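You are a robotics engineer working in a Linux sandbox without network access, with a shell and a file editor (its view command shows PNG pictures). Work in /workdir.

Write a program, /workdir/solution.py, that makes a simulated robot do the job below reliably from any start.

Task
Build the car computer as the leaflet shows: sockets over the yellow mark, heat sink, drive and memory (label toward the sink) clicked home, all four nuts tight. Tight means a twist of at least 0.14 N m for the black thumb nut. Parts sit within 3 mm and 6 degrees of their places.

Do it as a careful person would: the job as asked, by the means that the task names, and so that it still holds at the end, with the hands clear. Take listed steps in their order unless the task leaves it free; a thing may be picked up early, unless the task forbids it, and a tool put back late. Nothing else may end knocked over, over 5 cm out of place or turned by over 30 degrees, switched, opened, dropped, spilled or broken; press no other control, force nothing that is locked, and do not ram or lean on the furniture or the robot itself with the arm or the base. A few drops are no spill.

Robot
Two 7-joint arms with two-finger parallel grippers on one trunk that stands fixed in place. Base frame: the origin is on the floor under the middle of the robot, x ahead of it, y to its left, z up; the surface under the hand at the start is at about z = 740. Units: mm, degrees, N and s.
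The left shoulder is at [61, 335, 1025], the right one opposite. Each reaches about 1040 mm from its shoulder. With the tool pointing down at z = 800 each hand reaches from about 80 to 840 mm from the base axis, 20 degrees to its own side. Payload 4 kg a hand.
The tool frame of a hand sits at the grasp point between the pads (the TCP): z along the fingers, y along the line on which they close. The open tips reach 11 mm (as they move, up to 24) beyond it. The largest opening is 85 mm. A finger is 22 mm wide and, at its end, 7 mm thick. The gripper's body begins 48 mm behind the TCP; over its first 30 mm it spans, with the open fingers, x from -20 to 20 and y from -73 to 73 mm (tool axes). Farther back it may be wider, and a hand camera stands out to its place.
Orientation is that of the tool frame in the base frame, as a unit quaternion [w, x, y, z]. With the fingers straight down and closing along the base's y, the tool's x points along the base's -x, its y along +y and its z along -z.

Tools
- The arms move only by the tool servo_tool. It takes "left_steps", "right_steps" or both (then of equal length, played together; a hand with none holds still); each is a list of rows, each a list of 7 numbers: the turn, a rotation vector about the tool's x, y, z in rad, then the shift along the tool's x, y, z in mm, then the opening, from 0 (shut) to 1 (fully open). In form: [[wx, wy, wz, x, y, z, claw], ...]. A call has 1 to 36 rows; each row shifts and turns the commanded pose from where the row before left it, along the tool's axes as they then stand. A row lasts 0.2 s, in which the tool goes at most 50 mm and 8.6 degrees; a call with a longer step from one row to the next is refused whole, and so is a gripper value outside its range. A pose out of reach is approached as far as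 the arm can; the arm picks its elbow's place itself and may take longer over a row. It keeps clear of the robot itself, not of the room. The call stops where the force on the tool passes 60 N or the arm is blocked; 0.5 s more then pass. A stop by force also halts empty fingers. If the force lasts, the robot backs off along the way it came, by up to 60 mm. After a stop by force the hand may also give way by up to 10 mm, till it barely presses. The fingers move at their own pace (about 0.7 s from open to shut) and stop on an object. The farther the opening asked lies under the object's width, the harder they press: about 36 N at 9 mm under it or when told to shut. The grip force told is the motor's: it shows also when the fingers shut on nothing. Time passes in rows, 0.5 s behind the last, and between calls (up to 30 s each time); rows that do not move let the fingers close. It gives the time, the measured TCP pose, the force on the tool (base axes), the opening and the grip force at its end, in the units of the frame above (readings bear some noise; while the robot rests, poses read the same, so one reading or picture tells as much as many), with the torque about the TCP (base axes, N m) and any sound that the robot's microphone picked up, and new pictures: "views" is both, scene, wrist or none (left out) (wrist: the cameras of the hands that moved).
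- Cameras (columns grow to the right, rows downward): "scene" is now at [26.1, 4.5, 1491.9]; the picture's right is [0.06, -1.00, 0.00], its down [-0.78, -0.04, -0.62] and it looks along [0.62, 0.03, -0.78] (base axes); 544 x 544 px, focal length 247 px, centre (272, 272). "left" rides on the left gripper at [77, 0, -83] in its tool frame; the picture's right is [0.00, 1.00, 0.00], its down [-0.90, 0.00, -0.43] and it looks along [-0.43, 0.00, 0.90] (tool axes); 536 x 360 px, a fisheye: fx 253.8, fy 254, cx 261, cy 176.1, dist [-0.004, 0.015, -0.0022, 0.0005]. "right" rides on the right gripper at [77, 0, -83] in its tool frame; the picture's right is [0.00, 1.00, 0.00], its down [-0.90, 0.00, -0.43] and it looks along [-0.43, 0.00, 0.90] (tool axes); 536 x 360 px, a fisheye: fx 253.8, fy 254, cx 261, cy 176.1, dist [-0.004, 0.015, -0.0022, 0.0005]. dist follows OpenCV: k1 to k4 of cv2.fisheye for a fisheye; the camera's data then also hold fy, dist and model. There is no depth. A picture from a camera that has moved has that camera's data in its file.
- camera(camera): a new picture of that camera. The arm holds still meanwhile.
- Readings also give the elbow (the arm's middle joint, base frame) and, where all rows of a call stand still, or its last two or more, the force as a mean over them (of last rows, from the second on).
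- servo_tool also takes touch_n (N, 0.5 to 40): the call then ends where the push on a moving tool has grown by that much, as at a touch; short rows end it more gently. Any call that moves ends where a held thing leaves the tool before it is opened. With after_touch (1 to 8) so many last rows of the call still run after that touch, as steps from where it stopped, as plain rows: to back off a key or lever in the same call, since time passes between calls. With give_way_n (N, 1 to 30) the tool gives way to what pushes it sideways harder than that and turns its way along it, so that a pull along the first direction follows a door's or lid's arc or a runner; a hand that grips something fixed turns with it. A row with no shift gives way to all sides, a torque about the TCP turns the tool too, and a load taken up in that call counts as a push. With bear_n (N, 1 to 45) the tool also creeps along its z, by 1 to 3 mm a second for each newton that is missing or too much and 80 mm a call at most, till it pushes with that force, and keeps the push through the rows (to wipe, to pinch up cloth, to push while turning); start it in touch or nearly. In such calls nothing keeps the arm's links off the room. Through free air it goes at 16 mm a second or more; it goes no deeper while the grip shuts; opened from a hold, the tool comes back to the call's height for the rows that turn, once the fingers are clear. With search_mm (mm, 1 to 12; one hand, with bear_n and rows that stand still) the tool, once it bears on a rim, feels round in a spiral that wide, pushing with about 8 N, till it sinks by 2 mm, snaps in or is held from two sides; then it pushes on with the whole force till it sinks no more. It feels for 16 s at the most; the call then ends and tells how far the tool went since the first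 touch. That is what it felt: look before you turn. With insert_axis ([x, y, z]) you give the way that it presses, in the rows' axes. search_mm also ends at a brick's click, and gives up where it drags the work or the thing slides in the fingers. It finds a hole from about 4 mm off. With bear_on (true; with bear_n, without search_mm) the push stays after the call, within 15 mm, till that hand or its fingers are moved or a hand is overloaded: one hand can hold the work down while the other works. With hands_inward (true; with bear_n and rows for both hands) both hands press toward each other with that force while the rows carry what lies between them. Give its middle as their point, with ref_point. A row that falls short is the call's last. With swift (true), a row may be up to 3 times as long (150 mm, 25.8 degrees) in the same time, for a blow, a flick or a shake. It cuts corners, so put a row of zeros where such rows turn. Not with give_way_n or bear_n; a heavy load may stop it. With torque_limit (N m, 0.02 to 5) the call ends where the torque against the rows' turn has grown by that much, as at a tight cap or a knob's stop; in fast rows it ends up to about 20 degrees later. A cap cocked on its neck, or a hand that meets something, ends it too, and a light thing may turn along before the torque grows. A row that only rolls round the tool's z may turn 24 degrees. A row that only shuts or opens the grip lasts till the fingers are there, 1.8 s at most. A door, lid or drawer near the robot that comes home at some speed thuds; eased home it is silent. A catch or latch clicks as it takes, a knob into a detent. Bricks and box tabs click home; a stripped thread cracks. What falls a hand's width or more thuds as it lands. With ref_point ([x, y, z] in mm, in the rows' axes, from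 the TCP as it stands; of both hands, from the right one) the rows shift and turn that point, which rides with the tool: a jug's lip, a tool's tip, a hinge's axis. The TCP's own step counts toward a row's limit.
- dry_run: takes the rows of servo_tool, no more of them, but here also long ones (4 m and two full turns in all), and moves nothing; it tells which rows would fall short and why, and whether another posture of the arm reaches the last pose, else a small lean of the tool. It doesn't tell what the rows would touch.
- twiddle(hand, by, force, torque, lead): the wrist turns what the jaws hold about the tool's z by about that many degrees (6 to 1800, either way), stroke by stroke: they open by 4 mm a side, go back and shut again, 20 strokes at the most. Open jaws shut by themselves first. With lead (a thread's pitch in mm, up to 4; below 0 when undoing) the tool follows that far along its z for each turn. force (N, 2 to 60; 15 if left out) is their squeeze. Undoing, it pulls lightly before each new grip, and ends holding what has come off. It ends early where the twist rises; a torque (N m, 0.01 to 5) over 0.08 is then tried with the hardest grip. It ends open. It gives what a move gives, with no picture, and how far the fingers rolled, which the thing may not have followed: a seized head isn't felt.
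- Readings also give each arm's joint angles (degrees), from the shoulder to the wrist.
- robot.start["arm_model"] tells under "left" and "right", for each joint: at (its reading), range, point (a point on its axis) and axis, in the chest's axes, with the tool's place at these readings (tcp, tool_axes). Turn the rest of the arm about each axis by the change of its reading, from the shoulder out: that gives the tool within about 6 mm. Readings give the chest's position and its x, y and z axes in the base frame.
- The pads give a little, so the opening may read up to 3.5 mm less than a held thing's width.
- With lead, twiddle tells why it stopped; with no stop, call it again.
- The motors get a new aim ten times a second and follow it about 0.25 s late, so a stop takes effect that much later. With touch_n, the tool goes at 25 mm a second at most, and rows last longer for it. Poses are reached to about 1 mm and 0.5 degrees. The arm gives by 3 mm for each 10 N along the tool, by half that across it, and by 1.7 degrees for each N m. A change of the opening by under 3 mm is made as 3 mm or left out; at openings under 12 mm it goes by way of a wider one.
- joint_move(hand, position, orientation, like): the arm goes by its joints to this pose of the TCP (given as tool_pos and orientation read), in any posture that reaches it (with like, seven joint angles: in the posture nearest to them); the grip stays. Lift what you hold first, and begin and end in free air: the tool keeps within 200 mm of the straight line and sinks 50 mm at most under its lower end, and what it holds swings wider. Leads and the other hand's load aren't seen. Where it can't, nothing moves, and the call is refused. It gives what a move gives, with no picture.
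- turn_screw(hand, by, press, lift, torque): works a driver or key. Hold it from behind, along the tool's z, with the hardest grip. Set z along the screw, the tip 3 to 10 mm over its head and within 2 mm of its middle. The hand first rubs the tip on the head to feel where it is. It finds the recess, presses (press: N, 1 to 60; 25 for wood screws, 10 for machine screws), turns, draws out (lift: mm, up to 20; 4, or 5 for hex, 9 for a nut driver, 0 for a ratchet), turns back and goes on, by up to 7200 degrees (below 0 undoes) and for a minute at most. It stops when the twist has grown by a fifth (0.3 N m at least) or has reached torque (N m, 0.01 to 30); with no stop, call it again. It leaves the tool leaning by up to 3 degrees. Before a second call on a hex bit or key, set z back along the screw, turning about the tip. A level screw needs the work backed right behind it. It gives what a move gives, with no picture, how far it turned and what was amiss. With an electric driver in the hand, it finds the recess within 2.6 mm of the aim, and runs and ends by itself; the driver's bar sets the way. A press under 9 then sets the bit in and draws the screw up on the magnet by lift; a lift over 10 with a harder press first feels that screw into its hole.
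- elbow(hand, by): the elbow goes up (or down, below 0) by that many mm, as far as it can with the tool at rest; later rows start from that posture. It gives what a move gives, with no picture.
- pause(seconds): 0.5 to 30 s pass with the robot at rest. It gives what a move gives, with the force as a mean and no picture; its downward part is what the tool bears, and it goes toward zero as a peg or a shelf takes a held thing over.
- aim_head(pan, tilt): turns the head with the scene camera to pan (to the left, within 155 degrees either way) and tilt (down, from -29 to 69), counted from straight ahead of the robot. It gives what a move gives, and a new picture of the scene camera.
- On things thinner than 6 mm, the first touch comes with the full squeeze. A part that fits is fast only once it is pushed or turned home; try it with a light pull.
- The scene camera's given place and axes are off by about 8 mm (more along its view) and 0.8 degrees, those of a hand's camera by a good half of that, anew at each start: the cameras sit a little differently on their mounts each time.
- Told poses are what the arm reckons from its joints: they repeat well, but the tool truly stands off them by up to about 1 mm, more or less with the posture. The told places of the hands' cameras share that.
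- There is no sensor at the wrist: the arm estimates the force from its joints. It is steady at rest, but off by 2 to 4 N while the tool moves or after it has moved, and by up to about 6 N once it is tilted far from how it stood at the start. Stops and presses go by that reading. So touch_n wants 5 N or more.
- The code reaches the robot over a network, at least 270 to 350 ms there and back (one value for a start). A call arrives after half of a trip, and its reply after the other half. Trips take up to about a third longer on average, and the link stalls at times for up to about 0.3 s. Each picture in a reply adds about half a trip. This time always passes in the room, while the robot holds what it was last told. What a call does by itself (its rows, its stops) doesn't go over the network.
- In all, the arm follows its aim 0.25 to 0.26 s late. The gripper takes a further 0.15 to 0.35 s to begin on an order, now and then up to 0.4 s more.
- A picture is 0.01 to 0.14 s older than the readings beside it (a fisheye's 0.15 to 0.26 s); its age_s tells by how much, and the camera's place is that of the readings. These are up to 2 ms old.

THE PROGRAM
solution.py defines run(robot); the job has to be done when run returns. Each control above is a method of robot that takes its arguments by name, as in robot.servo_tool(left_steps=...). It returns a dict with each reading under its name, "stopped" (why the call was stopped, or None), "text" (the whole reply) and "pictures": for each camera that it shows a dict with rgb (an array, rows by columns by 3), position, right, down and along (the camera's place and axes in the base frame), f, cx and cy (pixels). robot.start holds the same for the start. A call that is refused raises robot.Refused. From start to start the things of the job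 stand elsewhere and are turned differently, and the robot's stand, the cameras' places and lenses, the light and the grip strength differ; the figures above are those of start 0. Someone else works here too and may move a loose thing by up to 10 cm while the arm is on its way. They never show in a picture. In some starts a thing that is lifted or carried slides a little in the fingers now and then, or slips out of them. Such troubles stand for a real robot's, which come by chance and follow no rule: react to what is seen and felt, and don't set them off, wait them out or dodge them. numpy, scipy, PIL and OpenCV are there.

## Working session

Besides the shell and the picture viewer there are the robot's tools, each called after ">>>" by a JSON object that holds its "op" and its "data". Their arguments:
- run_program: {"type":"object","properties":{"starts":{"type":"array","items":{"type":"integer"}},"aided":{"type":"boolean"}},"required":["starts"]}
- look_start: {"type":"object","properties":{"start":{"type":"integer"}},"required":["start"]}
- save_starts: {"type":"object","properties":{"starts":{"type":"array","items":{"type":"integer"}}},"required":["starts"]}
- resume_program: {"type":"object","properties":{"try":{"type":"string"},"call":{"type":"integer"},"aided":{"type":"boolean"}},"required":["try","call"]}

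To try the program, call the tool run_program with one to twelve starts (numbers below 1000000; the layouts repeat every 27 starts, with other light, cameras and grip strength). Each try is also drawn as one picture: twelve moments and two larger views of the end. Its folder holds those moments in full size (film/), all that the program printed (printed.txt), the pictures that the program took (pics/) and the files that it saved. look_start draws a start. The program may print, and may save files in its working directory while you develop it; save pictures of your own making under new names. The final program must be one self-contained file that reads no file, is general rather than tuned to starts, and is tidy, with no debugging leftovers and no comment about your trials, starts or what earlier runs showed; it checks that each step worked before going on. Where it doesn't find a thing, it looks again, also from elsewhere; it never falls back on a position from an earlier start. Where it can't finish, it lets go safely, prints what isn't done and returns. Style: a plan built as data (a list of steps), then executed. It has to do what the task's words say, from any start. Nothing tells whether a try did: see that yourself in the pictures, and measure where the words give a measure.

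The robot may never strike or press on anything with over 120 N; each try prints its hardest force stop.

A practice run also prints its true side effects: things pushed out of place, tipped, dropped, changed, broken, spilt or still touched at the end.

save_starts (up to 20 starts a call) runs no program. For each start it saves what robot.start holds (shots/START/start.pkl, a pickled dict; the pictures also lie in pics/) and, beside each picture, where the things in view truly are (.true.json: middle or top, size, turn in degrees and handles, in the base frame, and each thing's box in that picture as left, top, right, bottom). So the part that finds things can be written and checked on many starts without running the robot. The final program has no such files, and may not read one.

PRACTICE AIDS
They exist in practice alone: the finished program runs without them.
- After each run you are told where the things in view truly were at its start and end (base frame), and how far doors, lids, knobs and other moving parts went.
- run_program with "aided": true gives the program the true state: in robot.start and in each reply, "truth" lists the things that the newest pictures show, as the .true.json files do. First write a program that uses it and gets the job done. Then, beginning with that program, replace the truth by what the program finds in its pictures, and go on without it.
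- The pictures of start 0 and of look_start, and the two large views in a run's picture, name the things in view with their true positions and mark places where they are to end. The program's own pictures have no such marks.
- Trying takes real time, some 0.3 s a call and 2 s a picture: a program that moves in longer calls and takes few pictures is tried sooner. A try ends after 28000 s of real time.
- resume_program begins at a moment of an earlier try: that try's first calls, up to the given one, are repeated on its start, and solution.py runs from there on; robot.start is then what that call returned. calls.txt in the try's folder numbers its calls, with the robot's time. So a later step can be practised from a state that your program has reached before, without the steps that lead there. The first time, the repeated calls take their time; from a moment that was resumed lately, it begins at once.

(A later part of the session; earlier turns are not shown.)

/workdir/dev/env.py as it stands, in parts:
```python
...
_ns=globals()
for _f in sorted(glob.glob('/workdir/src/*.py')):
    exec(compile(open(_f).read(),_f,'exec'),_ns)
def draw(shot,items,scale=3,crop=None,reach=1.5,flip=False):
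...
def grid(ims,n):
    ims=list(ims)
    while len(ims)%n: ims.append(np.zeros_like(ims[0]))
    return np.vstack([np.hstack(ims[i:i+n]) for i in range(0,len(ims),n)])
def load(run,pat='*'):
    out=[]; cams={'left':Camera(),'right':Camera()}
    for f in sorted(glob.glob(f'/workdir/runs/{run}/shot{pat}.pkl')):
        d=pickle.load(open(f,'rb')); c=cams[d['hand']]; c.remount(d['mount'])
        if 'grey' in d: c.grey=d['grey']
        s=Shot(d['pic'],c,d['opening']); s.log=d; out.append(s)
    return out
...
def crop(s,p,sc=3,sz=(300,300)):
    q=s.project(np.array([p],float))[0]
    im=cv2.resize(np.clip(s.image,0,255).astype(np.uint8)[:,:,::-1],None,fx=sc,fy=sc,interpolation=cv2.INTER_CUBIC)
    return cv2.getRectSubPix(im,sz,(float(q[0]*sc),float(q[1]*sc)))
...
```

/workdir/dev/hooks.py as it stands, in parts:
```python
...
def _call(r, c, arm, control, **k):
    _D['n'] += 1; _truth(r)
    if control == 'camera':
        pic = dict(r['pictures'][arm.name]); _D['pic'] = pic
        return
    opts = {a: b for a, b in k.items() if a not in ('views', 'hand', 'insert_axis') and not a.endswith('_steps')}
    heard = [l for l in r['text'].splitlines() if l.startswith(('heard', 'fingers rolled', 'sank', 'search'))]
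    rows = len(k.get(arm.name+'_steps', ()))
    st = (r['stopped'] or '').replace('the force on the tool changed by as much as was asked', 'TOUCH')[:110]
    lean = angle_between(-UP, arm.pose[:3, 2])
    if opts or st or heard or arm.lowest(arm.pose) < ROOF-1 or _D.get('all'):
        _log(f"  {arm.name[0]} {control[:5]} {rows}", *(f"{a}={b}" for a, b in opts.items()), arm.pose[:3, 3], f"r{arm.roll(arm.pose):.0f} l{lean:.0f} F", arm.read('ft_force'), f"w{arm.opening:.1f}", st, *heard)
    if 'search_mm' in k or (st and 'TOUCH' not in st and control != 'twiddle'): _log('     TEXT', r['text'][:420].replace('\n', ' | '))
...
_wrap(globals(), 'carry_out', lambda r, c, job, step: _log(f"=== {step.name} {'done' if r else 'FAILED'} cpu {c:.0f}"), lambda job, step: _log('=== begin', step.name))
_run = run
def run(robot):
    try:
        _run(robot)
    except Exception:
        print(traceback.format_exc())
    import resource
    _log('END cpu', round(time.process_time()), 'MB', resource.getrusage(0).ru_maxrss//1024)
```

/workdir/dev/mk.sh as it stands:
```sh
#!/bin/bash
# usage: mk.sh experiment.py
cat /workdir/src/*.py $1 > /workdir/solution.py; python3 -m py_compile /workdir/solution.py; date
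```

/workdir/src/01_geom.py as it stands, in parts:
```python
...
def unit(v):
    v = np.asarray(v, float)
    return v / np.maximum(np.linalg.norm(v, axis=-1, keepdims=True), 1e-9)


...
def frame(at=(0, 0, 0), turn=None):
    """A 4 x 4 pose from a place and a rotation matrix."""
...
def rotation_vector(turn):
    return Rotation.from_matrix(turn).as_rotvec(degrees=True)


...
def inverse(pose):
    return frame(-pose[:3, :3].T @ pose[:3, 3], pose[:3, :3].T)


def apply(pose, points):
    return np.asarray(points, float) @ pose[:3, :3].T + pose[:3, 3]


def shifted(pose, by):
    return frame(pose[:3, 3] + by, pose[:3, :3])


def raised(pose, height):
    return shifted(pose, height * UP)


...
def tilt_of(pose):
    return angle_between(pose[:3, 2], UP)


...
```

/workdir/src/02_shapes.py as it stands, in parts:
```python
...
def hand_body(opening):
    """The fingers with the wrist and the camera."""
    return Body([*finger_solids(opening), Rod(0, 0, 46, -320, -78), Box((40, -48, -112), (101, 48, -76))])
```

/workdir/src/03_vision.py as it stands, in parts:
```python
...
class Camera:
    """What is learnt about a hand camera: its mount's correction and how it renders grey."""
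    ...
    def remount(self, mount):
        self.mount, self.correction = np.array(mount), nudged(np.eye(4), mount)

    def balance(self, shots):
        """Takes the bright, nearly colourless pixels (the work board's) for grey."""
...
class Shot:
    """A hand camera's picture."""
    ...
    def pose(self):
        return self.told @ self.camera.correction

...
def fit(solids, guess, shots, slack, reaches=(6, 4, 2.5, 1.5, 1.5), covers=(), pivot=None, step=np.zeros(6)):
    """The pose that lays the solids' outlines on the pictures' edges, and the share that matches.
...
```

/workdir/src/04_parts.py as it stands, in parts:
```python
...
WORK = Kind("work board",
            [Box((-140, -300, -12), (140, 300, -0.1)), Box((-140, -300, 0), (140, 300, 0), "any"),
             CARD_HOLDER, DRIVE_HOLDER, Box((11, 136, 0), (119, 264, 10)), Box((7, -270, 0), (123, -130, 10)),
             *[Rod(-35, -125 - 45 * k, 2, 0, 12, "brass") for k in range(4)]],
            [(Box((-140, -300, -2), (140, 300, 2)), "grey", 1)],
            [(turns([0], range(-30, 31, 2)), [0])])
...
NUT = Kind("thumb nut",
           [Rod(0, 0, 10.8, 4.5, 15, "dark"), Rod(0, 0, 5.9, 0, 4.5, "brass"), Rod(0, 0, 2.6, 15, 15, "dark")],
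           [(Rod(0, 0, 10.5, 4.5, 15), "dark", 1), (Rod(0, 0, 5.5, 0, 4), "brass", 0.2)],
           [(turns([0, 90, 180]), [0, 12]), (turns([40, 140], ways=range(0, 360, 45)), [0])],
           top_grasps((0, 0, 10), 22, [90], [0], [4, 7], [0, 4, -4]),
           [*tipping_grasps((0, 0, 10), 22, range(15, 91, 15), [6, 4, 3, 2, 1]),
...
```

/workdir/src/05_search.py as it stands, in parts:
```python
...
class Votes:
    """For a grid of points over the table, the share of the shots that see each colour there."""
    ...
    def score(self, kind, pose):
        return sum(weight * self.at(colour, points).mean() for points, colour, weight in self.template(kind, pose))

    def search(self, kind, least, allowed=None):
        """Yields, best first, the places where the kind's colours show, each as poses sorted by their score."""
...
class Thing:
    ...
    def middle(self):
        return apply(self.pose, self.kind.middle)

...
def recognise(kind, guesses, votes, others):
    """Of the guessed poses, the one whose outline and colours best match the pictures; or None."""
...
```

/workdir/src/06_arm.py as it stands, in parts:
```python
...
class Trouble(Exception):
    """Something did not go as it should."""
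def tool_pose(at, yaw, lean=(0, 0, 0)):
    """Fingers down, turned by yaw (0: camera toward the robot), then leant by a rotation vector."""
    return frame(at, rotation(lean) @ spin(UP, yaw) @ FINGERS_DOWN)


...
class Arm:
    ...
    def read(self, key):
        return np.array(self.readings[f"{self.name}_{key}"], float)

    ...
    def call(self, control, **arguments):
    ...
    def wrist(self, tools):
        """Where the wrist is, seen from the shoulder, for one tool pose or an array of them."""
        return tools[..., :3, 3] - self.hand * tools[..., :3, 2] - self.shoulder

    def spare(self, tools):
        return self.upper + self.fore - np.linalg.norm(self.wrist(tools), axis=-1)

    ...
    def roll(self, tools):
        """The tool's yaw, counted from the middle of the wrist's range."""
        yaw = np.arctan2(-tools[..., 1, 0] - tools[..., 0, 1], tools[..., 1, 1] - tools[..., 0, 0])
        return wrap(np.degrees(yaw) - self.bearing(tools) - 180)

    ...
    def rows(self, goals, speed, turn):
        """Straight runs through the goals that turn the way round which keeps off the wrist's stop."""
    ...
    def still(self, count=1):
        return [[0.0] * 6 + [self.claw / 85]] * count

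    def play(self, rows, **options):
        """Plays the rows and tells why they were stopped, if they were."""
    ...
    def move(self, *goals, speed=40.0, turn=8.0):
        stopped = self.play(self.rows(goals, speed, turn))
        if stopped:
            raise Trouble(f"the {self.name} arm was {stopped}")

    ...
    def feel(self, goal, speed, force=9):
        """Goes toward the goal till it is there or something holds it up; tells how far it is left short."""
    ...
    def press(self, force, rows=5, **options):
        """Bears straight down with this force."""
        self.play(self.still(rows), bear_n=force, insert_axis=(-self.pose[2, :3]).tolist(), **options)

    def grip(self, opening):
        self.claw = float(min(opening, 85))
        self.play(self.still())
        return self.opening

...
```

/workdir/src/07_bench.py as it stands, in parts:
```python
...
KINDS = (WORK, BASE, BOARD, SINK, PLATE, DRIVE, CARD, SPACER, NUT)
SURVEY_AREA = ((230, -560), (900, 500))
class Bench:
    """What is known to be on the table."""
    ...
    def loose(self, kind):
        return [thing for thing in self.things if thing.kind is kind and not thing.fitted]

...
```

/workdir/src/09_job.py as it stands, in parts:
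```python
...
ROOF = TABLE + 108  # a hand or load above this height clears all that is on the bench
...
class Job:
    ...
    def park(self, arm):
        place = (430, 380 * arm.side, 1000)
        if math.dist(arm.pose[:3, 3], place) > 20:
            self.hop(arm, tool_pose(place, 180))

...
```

```bash
cd /workdir; grep -n "while " src/*.py; grep -n "pull" dev/e*.py | cut -c1-250; grep -A1 "upper arm" runs/012_start3/printed.txt | grep TEXT | cut -c1-500
python3 - <<'E'
exec(open('/workdir/dev/env.py').read())
d=pickle.load(open('runs/012_start3/shot141.pkl','rb'))
P=[p for k,p,f,m in d['things'] if k=='top plate'][0]
tool=P@frame((44,54,0))@NUT.grasps[0].pose
print('wrist height over shoulder for the garbage goal', (tool[:3,3]-309.5*tool[:3,2])-[61,335,1025], 'reach 735')
E
cat >> dev/env.py <<'E'
KN={k.name:k for k in KINDS}
def shots(run,ns,cams=None):
    out=[]; cams=cams or {'left':Camera(),'right':Camera()}
    for n in ns:
        d=pickle.load(open(f'/workdir/runs/{run}/shot{n:03d}.pkl','rb')); c=cams[d['hand']]; c.remount(d['mount']); c.grey=d['grey']
        pic=dict(d['pic']); pic['rgb']=cv2.imdecode(pic['rgb'],1)
        s=Shot(pic,c,d['opening']); s.log=d; s.number=n; out.append(s)
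    return out
def bench_of(s):
    B=Bench(); B.cloth=s.log['cloth']
    for k,p,f,m in s.log['things']:
        t=Thing(KN[k],p,m); t.fitted=f; B.things.append(t)
    return B
def raw(s,sc=1): return cv2.resize(np.clip(s.image,0,255).astype(np.uint8)[:,:,::-1],None,fx=sc,fy=sc,interpolation=cv2.INTER_CUBIC)
E
python3 - <<'E'
exec(open('/workdir/dev/env.py').read())
S=shots('012_start7',range(12))
for h in (S[:6],S[6:]): h[0].camera.balance(h); print(np.exp(h[0].camera.grey))
cv2.imwrite('/tmp/a.png',grid([raw(s,0.7) for s in S],4))
V=Votes(S,*SURVEY_AREA); B=Bench()
for g in itertools.islice(V.search(WORK,0.1),2):
    print(g[0][:3,3],V.score(WORK,g[0])); t=recognise(WORK,g,V,[]); print(t and (t.match,t.pose[:3,3]))
E
```

```text
src/03_vision.py:157:    """As fit, but while the match is not good it starts afresh from other poses within the slack."""
src/05_search.py:115:        while scores.max() > least:
src/06_arm.py:92:        while self.spare(tool) < 5:
src/07_bench.py:126:        while len(chosen) < count and merit.max() > -np.inf:
dev/e3.py:45:    L.move(raised(L.pose,12),speed=3); print(' pull',short(L.call('pause',seconds=.5),'left'))
dev/e3.py:58:        L.move(raised(L.pose,10),speed=3); print(' pull',short(L.call('pause',seconds=.5),'left'))
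dev/e4.py:10:    L.move(raised(L.pose,8),speed=3,touch_n=8); print(' pull',short(L.call('pause',seconds=.5),'left'))
dev/e4.py:24:        L.move(raised(L.pose,8),speed=3,touch_n=8); print(' pull',short(L.call('pause',seconds=.5),'left'))
[577|1080]      TEXT t: 1079.8 | left_tool_pos: [429.9, 381.7, 998.7] | left_orientation: [0.003, 1.0, -0.001, 0.0] | left_ft_force: [2.0, 0.9, -0.7] | left_wrist_torque: [-0.32, 0.48, 0.23] | left_grip_width: 30.4 | left_finger_force: 0.0 | left_joint angles: [7.7, 11.9, 19.8, 102.8, -4.8, 66.2, 13.7] | left_elbow: [149.0, 324.0, 1436.0] | right_tool_pos: [448.3, -320.9, 875.0] | right_orientation: [0.024, 0.955, 0.296, -0.019] | right_ft_force: [1.9, -0.1, 
wrist height over shoulder for the garbage goal [685.45422598 142.50064677 123.00035492] reach 735
[147.64883 144.12201 126.79078]
[140.24854 134.07391 117.46322]
[617.5  27.5 752. ] 0.77365094
(np.float64(0.4492739714712763), array([615.71112035,  25.95766112, 748.97463585]))
[ 605. -260.  752.] 0.33741307
(np.float64(0.3520647844225624), array([ 605.80504615, -261.69618131,  752.55000697]))
```

View /tmp/a.png

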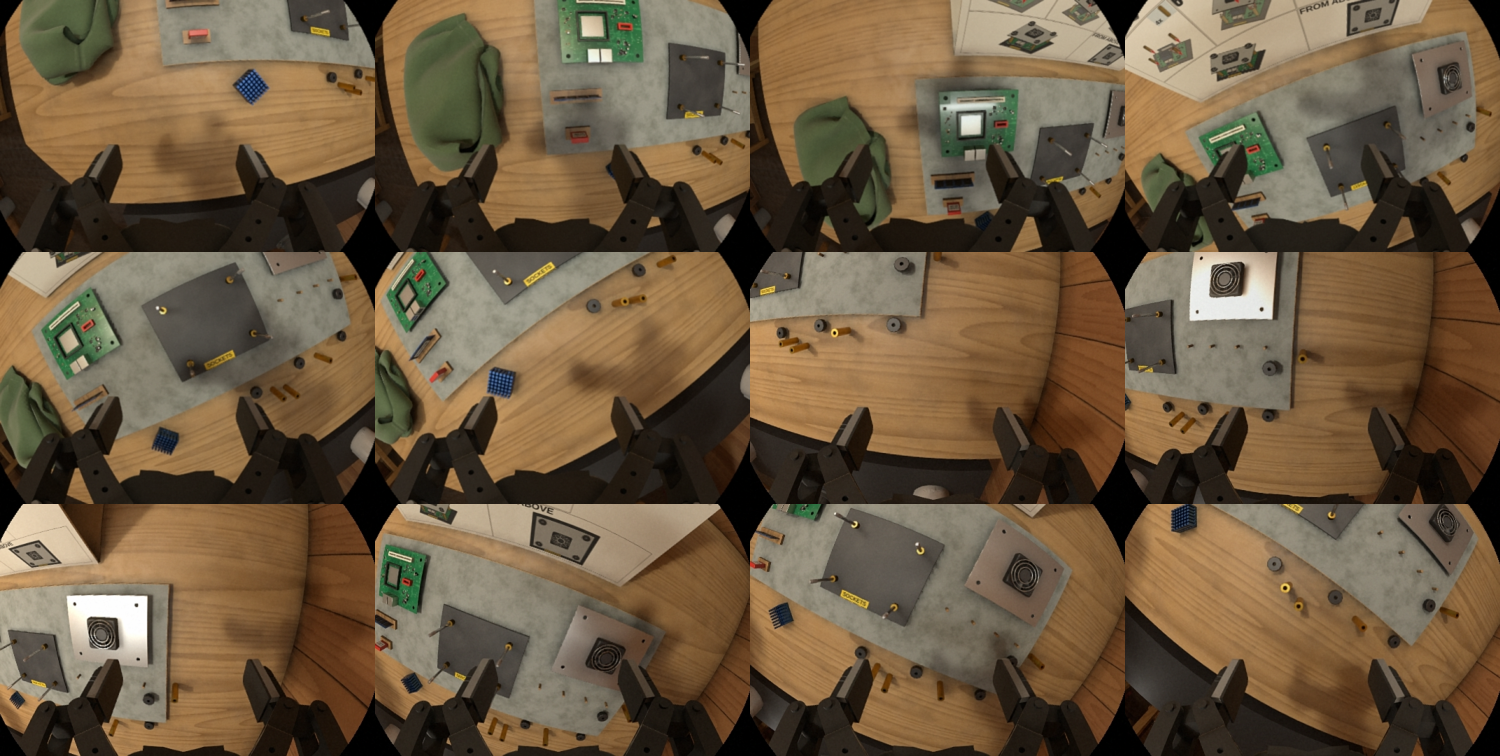

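```bash
cd /workdir; python3 - <<'E'
exec(open('/workdir/dev/env.py').read())
d=pickle.load(open('runs/012_start3/shot141.pkl','rb'))
P=[p for k,p,f,m in d['things'] if k=='top plate'][0]
for tw in NUT.twins[::9]:
    tool=P@frame((44,54,0))@tw@NUT.grasps[0].pose
    tool=raised(tool,max(ROOF-apply(tool,hand_body(0).points)[:,2].min(),14)); print('wrist z over shoulder',round((tool[:3,3]-309.5*tool[:3,2])[2]-1025),'(arm reaches 735)')
E
python3 - <<'E'
import re
def sub(f,a,b):
    p='/workdir/src/'+f; s=open(p).read(); assert a in s,(f,a); open(p,'w').write(s.replace(a,b))
sub('01_geom.py',"    return frame(-pose[:3, :3].T @ pose[:3, 3], pose[:3, :3].T)","    return np.linalg.inv(pose)")
sub('06_arm.py','''        while self.spare(tool) < 5:
            tool = shifted(tool, -2 * unit(self.wrist(tool) * (1, 1, 0)))
        return tool
''','''        for _ in range(150):
            if self.spare(tool) >= 5:
                return tool
            tool = shifted(tool, -2 * unit(self.wrist(tool) * (1, 1, 0)))
        raise Trouble(f"a place lies far out of the {self.name} arm's reach")
''')
p='/workdir/dev/hooks.py'; s=open(p).read()
s=s.replace('''_run = run
def run(robot):
    try:
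''','''_run = run
def _dog(*a):
    raise RuntimeError('watchdog')
def run(robot):
    import signal
    try:
        signal.signal(signal.SIGVTALRM, _dog); signal.setitimer(signal.ITIMER_VIRTUAL, 900)
        signal.signal(signal.SIGALRM, _dog); signal.setitimer(signal.ITIMER_REAL, 4500)
    except Exception as e:
        print('no watchdog', e)
    try:
''')
s=s.replace('''f"r{arm.roll(arm.pose):.0f} l{lean:.0f} F"''','''f"r{arm.roll(arm.pose):.0f} l{lean:.0f} e{arm.read('elbow')[2]:.0f} F"''')
open(p,'w').write(s)
E
cat > dev/e7.py <<'E'
def run(robot):
    np.set_printoptions(suppress=True, linewidth=200, precision=1)
    job=Job(robot); L=job.arms[0]
    def say(tag): print(f"  {tag:22s}",L.pose[:3,3],'F',L.read('ft_force'),'w',L.opening,'t',L.readings['t'])
    top=tool_pose((440,90,785),150)
    job.park(job.arms[1]); L.claw=0.; L.move(top)
    for case in range(7):
        L.claw=0.; L.move(top); L.move(top); L.feel(raised(top,-25),2); print('case',case); say('touch')
        if case==0: L.play(L.still(5),bear_n=30)
        elif case<6: L.press(30)
        if case<6: say('bear')
        if case==2: L.grip(9); say('open')
        if case==3: L.play(L.still(2)); say('still')
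        if case==4: L.move(raised(L.pose,1)); say('up 1')
        if case==5: L.call('pause',seconds=.5); say('pause'); L.grip(9); say('open'); L.play(L.still(2)); say('still')
        L.move(raised(L.pose,20),speed=10); say('up 20')
    rng=np.random.default_rng(0)
    for mode in ('tracked','measured'):
      for at,yaw in (((608,-56,860),260),((626,125,860),240),((560,100,860),150)):
        home=tool_pose(at,yaw); L.move(home); L.move(home); last=L.pose; E=[]
        for k in range(10):
            goal=shifted(home,rng.uniform(-8,8,3)*(1 if k%2 else .1)) if mode=='measured' else shifted(last,home[:3,3]-last[:3,3]+rng.uniform(-8,8,3)*(1 if k%2 else .1))
            st=inverse(last if mode=='tracked' else L.pose)@goal
            L.play([[*np.radians(rotation_vector(st[:3,:3])).tolist(),*st[:3,3].tolist(),L.claw/85]]); last=goal
            E.append(L.pose[:3,3]-goal[:3,3])
        E=np.array(E); print(mode,at,'sd',np.array2string(E.std(0),precision=2),'mean',E.mean(0),'x',E[:,0],'y',E[:,1])
    for n in (0,2,4):
        E=[]
        for k in range(8):
            goal=shifted(home,rng.uniform(-8,8,3)); L.play(L.rows([goal],15,3)+L.still(n)); E.append(L.pose[:3,3]-goal[:3,3])
        print('still',n,np.array2string(np.std(E,0),precision=2))
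    for n in (1,2,3):
        L.play(L.still(n)); say(f'still {n}')
    print(L.readings['text'])
E
dev/mk.sh dev/e7.py
```

```text
wrist z over shoulder 150 (arm reaches 735)
wrist z over shoulder 150 (arm reaches 735)
wrist z over shoulder 150 (arm reaches 735)
wrist z over shoulder 150 (arm reaches 735)
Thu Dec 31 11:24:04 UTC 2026
```

>>> {"op": "run_program", "data": {"starts": [7], "aided": true}}

```text
start 7: the program ran to its end; ended at 222 s after 148 calls; force stops 0; side effects: none; picture: runs/013_start7/film.png
truly, at the start (base frame, mm): computer base plate middle [588.0, 22.0, 789.0], turned -90.0 degrees; main board middle [672.0, 222.0, 771.0], turned -90.0 degrees; top plate with fan middle [673.0, -178.0, 771.0], turned -90.0 degrees; brass spacer middle [424.0, -41.0, 762.0], turned 156.0 degrees; brass spacer middle [565.0, -294.0, 762.0], turned -180.0 degrees; brass spacer middle [442.0, -159.0, 762.0], turned -49.0 degrees; brass spacer middle [414.0, -69.0, 762.0], turned -66.0 degrees; blue heat sink middle [426.0, 186.0, 753.0], turned 130.0 degrees; blue memory card middle [568.0, 267.0, 768.0], turned -90.0 degrees; red flash drive middle [508.0, 267.0, 771.0], turned -90.0 degrees; black thumb nut middle [451.0, -108.0, 747.0], turned -170.0 degrees; black thumb nut middle [440.0, -6.0, 747.0], turned -93.0 degrees; black thumb nut middle [454.0, -240.0, 747.0], turned 107.0 degrees; black thumb nut middle [543.0, -246.0, 759.0], turned -113.0 degrees; grey work board middle [608.0, 22.0, 753.0], turned -90.0 degrees; green work shorts middle [582.0, 481.0, 773.0], its own corners (two of the hem, then the upper outer ends) [[572.0, 435.0, 741.0], [701.0, 444.0, 741.0], [700.0, 548.0, 745.0], [552.0, 574.0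, 742.0]], the middle of its top edge [658.0, 501.0, 741.0], 18% lying open
truly, at the end (base frame, mm): computer base plate middle [588.0, 22.0, 789.0], turned -90.0 degrees; main board middle [672.0, 222.0, 771.0], turned -90.0 degrees; top plate with fan middle [673.0, -178.0, 771.0], turned -90.0 degrees; brass spacer middle [424.0, -41.0, 762.0], turned 156.0 degrees; brass spacer middle [565.0, -294.0, 762.0], turned -180.0 degrees; brass spacer middle [442.0, -159.0, 762.0], turned -49.0 degrees; brass spacer middle [414.0, -69.0, 762.0], turned -66.0 degrees; blue heat sink middle [426.0, 186.0, 753.0], turned 130.0 degrees; blue memory card middle [568.0, 267.0, 768.0], turned -90.0 degrees; red flash drive middle [508.0, 267.0, 771.0], turned -90.0 degrees; black thumb nut middle [451.0, -108.0, 747.0], turned -170.0 degrees; black thumb nut middle [440.0, -6.0, 747.0], turned -93.0 degrees; black thumb nut middle [454.0, -240.0, 747.0], turned 107.0 degrees; black thumb nut middle [543.0, -246.0, 759.0], turned -113.0 degrees; grey work board middle [608.0, 22.0, 753.0], turned -90.0 degrees; computer leaflet middle [876.0, 48.0, 873.0], turned -90.0 degrees
4.6] F [ 0.7 -1.2  1.1] w 9.9 t 82.5
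  up 20                  [439.2  90.4 769.2] F [ 0.5  0.7 -2.4] w 9.9 t 83.7
case 6
  touch                  [439.7  90.4 764.1] F [ 0.6 -0.2 -1.4] w 0.0 t 91.9
  up 20                  [440.1  90.2 783.6] F [ 0.4  1.8 -2.7] w 0.0 t 93.1
tracked (608, -56, 860) sd [0.27 0.27 0.26] mean [-0.3 -0.5 -0.6] x [-0.3 -0.8 -0.2 -0.5  0.  -0.7 -0.2  0.1 -0.3 -0.5] y [-0.9 -0.3 -0.6 -0.4 -0.5 -1.  -0.7 -0.2 -0.6 -0.2]
tracked (626, 125, 860) sd [0.34 0.36 0.25] mean [ 0.4  0.5 -0.1] x [ 1.1  0.7  0.2  0.1  0.5  0.4 -0.   0.7  0.1  0.7] y [ 1.   0.5  0.7 -0.2  0.6  0.8  0.2  0.3  1.   0.6]
tracked (560, 100, 860) sd [0.41 0.21 0.31] mean [ 0.7  0.2 -0.3] x [1.3 1.4 0.5 0.4 0.4 0.3 0.5 1.2 0.3 0.5] y [ 0.4  0.  -0.1  0.3 -0.   0.1 -0.   0.4  0.5  0.3]
measured (608, -56, 860) sd [0.48 0.61 0.63] mean [0.1 0.1 0.1] x [ 0.3  0.2 -0.7  0.2  0.3  0.4 -0.3  0.4 -0.8  0.6] y [ 0.6 -0.4  0.4  0.4 -0.8  1.  -0.9 -0.2  0.7 -0.3]
measured (626, 125, 860) sd [0.4  0.43 0.4 ] mean [ 0.  -0.1 -0.1] x [ 0.4 -0.2 -0.3  0.7  0.1 -0.5  0.5  0.1 -0.5 -0.3] y [-0.6 -0.4  0.8 -0.3  0.  -0.1 -0.3 -0.1  0.6 -0.2]
measured (560, 100, 860) sd [0.3  0.47 0.32] mean [-0.  -0.1 -0. ] x [-0.2 -0.1  0.1 -0.3  0.   0.3 -0.5  0.5  0.4 -0.2] y [-0.3  0.2 -0.2 -0.2  0.4 -0.6  0.5 -0.3  0.6 -0.9]
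still 0 [0.49 0.44 0.38]
still 2 [0.45 0.49 0.38]
still 4 [0.27 0.37 0.22]
  still 1                [565.5  98.  857.1] F [-1.1  1.3 -0.9] w 0.0 t 219.0
  still 2                [565.4  98.  857. ] F [-1.1  1.1 -0.8] w 0.0 t 220.3
  still 3                [565.4  98.  857. ] F [-1.2  1.2 -0.7] w 0.0 t 221.7
t: 221.7
left_tool_pos: [565.4, 98.0, 857.0]
left_orientation: [-0.001, 0.966, -0.258, -0.003]
left_ft_force: [-1.2, 1.2, -0.7]
left_mean force: [-1.13, 1.2, -0.8]
left_wrist_torque: [-0.28, -0.24, 0.16]
left_grip_width: 0.0
left_finger_force: 31.0
left_joint angles: [22.5, 43.6, -3.8, 77.8, 3.1, 59.0, 3.1]
left_elbow: [330.2, 223.9, 1330.0]
right_tool_pos: [430.3, -380.1, 1000.7]
right_orientation: [-0.002, 1.0, 0.003, 0.001]
right_ft_force: [-0.7, -0.5, 0.6]
right_mean force: [-0.68, -0.58, 0.55]
right_wrist_torque: [0.11, 0.0, -0.08]
right_grip_width: 85.2
right_finger_force: 0.0
right_joint angles: [-21.2, 12.6, -16.1, 101.6, 3.6, 66.3, 4.3]
right_elbow: [142.0, -368.0, 1436.0]
left joints allow a turn about the tool's z of: [210.0, -220.0]
chest position: [0.1, 0.1, 1024.7]
chest axes: [[1.0, 0.0, 0.0], [0.0, 1.0, 0.0], [0.0, 0.0, 1.0]]
head pan, tilt: [7.7, 51.7]
```

```bash
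cd /workdir; head -48 runs/013_start7/printed.txt | cut -c1-250
```

```text
case 0
  touch                  [440.1  89.7 764. ] F [-2.   1.9  8.2] w 0.0 t 17.9
  bear                   [440.1  89.7 763.9] F [-6.7  5.4 29.2] w 0.0 t 19.8
  up 20                  [439.8  89.9 769. ] F [-0.5 -0.6 -2.6] w 0.0 t 21.0
case 1
  touch                  [440.   89.7 764. ] F [ 1.3 -0.9  0.1] w 0.0 t 28.6
  bear                   [439.8  89.7 763.9] F [-5.6  4.  30.8] w 0.0 t 30.4
  up 20                  [439.4  89.7 768.9] F [ 0.3  0.5 -2.3] w 0.0 t 31.7
case 2
  touch                  [439.8  90.1 764.1] F [ 1.5 -1.1  0.7] w 0.0 t 39.1
  bear                   [439.5  90.2 764. ] F [-5.2  3.9 29.7] w 0.0 t 40.9
  open                   [440.8  90.8 764.4] F [-0.5  1.7  1.2] w 12.7 t 43.4
  up 20                  [439.1  90.6 769.4] F [-0.6 -1.  -0.8] w 8.1 t 44.6
case 3
  touch                  [439.3  89.9 764.1] F [ 1.2  0.9 -1.3] w 0.0 t 52.7
  bear                   [439.2  90.  764. ] F [-6.6  6.5 31.6] w 0.0 t 54.5
  still                  [439.2  90.  764. ] F [-6.5  6.5 31.6] w 0.0 t 55.8
  up 20                  [438.9  89.9 767.9] F [ 0.6  1.  -3.6] w 0.0 t 57.1
case 4
  touch                  [439.7  89.7 763.9] F [ 2.2 -0.9 -0.7] w 0.0 t 64.5
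  bear                   [439.7  89.7 763.8] F [-5.   4.4 30.6] w 0.0 t 66.3
  up 1                   [439.5  89.9 763.8] F [-5.1  5.4 29.3] w 0.0 t 67.4
  up 20                  [439.4  90.  769.3] F [ 0.   1.3 -2.1] w 0.0 t 68.6
case 5
  touch                  [439.7  90.  764. ] F [1.3 0.2 1.1] w 0.0 t 76.1
  bear                   [439.5  90.1 763.9] F [-5.4  5.1 29.9] w 0.0 t 77.9
  pause                  [439.5  90.1 763.9] F [-5.4  5.2 30. ] w 0.0 t 79.2
  open                   [439.9  90.1 764.6] F [ 0.6 -1.1  1.2] w 9.9 t 81.2
  still                  [439.9  90.1 764.6] F [ 0.7 -1.2  1.1] w 9.9 t 82.5
  up 20                  [439.2  90.4 769.2] F [ 0.5  0.7 -2.4] w 9.9 t 83.7
case 6
  touch                  [439.7  90.4 764.1] F [ 0.6 -0.2 -1.4] w 0.0 t 91.9
  up 20                  [440.1  90.2 783.6] F [ 0.4  1.8 -2.7] w 0.0 t 93.1
tracked (608, -56, 860) sd [0.27 0.27 0.26] mean [-0.3 -0.5 -0.6] x [-0.3 -0.8 -0.2 -0.5  0.  -0.7 -0.2  0.1 -0.3 -0.5] y [-0.9 -0.3 -0.6 -0.4 -0.5 -1.  -0.7 -0.2 -0.6 -0.2]
tracked (626, 125, 860) sd [0.34 0.36 0.25] mean [ 0.4  0.5 -0.1] x [ 1.1  0.7  0.2  0.1  0.5  0.4 -0.   0.7  0.1  0.7] y [ 1.   0.5  0.7 -0.2  0.6  0.8  0.2  0.3  1.   0.6]
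tracked (560, 100, 860) sd [0.41 0.21 0.31] mean [ 0.7  0.2 -0.3] x [1.3 1.4 0.5 0.4 0.4 0.3 0.5 1.2 0.3 0.5] y [ 0.4  0.  -0.1  0.3 -0.   0.1 -0.   0.4  0.5  0.3]
measured (608, -56, 860) sd [0.48 0.61 0.63] mean [0.1 0.1 0.1] x [ 0.3  0.2 -0.7  0.2  0.3  0.4 -0.3  0.4 -0.8  0.6] y [ 0.6 -0.4  0.4  0.4 -0.8  1.  -0.9 -0.2  0.7 -0.3]
measured (626, 125, 860) sd [0.4  0.43 0.4 ] mean [ 0.  -0.1 -0.1] x [ 0.4 -0.2 -0.3  0.7  0.1 -0.5  0.5  0.1 -0.5 -0.3] y [-0.6 -0.4  0.8 -0.3  0.  -0.1 -0.3 -0.1  0.6 -0.2]
measured (560, 100, 860) sd [0.3  0.47 0.32] mean [-0.  -0.1 -0. ] x [-0.2 -0.1  0.1 -0.3  0.   0.3 -0.5  0.5  0.4 -0.2] y [-0.3  0.2 -0.2 -0.2  0.4 -0.6  0.5 -0.3  0.6 -0.9]
still 0 [0.49 0.44 0.38]
still 2 [0.45 0.49 0.38]
still 4 [0.27 0.37 0.22]
  still 1                [565.5  98.  857.1] F [-1.1  1.3 -0.9] w 0.0 t 219.0
  still 2                [565.4  98.  857. ] F [-1.1  1.1 -0.8] w 0.0 t 220.3
  still 3                [565.4  98.  857. ] F [-1.2  1.2 -0.7] w 0.0 t 221.7
t: 221.7
left_tool_pos: [565.4, 98.0, 857.0]
left_orientation: [-0.001, 0.966, -0.258, -0.003]
```

```bash
cd /workdir; python3 - <<'E'
exec(open('/workdir/dev/env.py').read())
d=pickle.load(open('runs/012_start3/shot141.pkl','rb'))
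P=[p for k,p,f,m in d['things'] if k=='top plate'][0]
old=lambda p: frame(-p[:3,:3].T@p[:3,3],p[:3,:3].T)
for tw in NUT.twins[::12]:
    seat=P@frame((44,54,0)); tool=seat@(old(seat)@seat@tw)@NUT.grasps[0].pose
    tool=raised(tool,max(ROOF-apply(tool,hand_body(0).points)[:,2].min(),14)); print('wrist from shoulder',((tool[:3,3]-309.5*tool[:3,2])-[61,335,1025]).round())
ims=[]
for n in (95,99,100,109,113):
    s=shots('012_start1',[n])[0]; pose=s.tool@s.log['held']
    p2,sh=fit(NUT.solids,pose,[s],(1.5,.2,1,.4,1,.6),(4,2.5,1.5,1.5)); print(n,sh,(inverse(pose)@p2)[:3,3].round(1))
    ims+=[draw(s,[(NUT.solids,pose)],4,(300,300))]
s=shots('012_start1',[80])[0]; B=bench_of(s)
for t in B.loose(NUT): print(t.middle.round(),round(t.match,2),round(tilt_of(t.pose)))
for n in (94,98,100,108,112):
    s=shots('012_start1',[n])[0]; B=bench_of(s); t=min(B.loose(NUT),key=lambda t:math.dist(t.middle,s.tool[:3,3])); ims+=[crop(s,t.middle,4)]
cv2.imwrite('/tmp/a.png',grid(ims,5))
E
```

```text
wrist from shoulder [ 1176. -2764.   537.]
wrist from shoulder [ 1176. -2764.   890.]
wrist from shoulder [ 1176. -2764.  1066.]
95 0.5384615384615384 [ 0.1  0.2 -0.9]
99 0.7 [-0.2  0.7 -0.4]
100 0.5128205128205128 [ 0.  -0.1 -0.4]
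109 0.631578947368421 [ 0.1  0.1 -1.1]
113 0.5897435897435898 [-0.   0.2 -0.8]
[ 618. -430.  749.] 1.32 0
[ 587. -352.  761.] 1.26 0
[ 545. -217.  750.] 1.08 0
[ 545. -262.  746.] 1.06 179
[ 545. -262.  745.] 1.04 180
```

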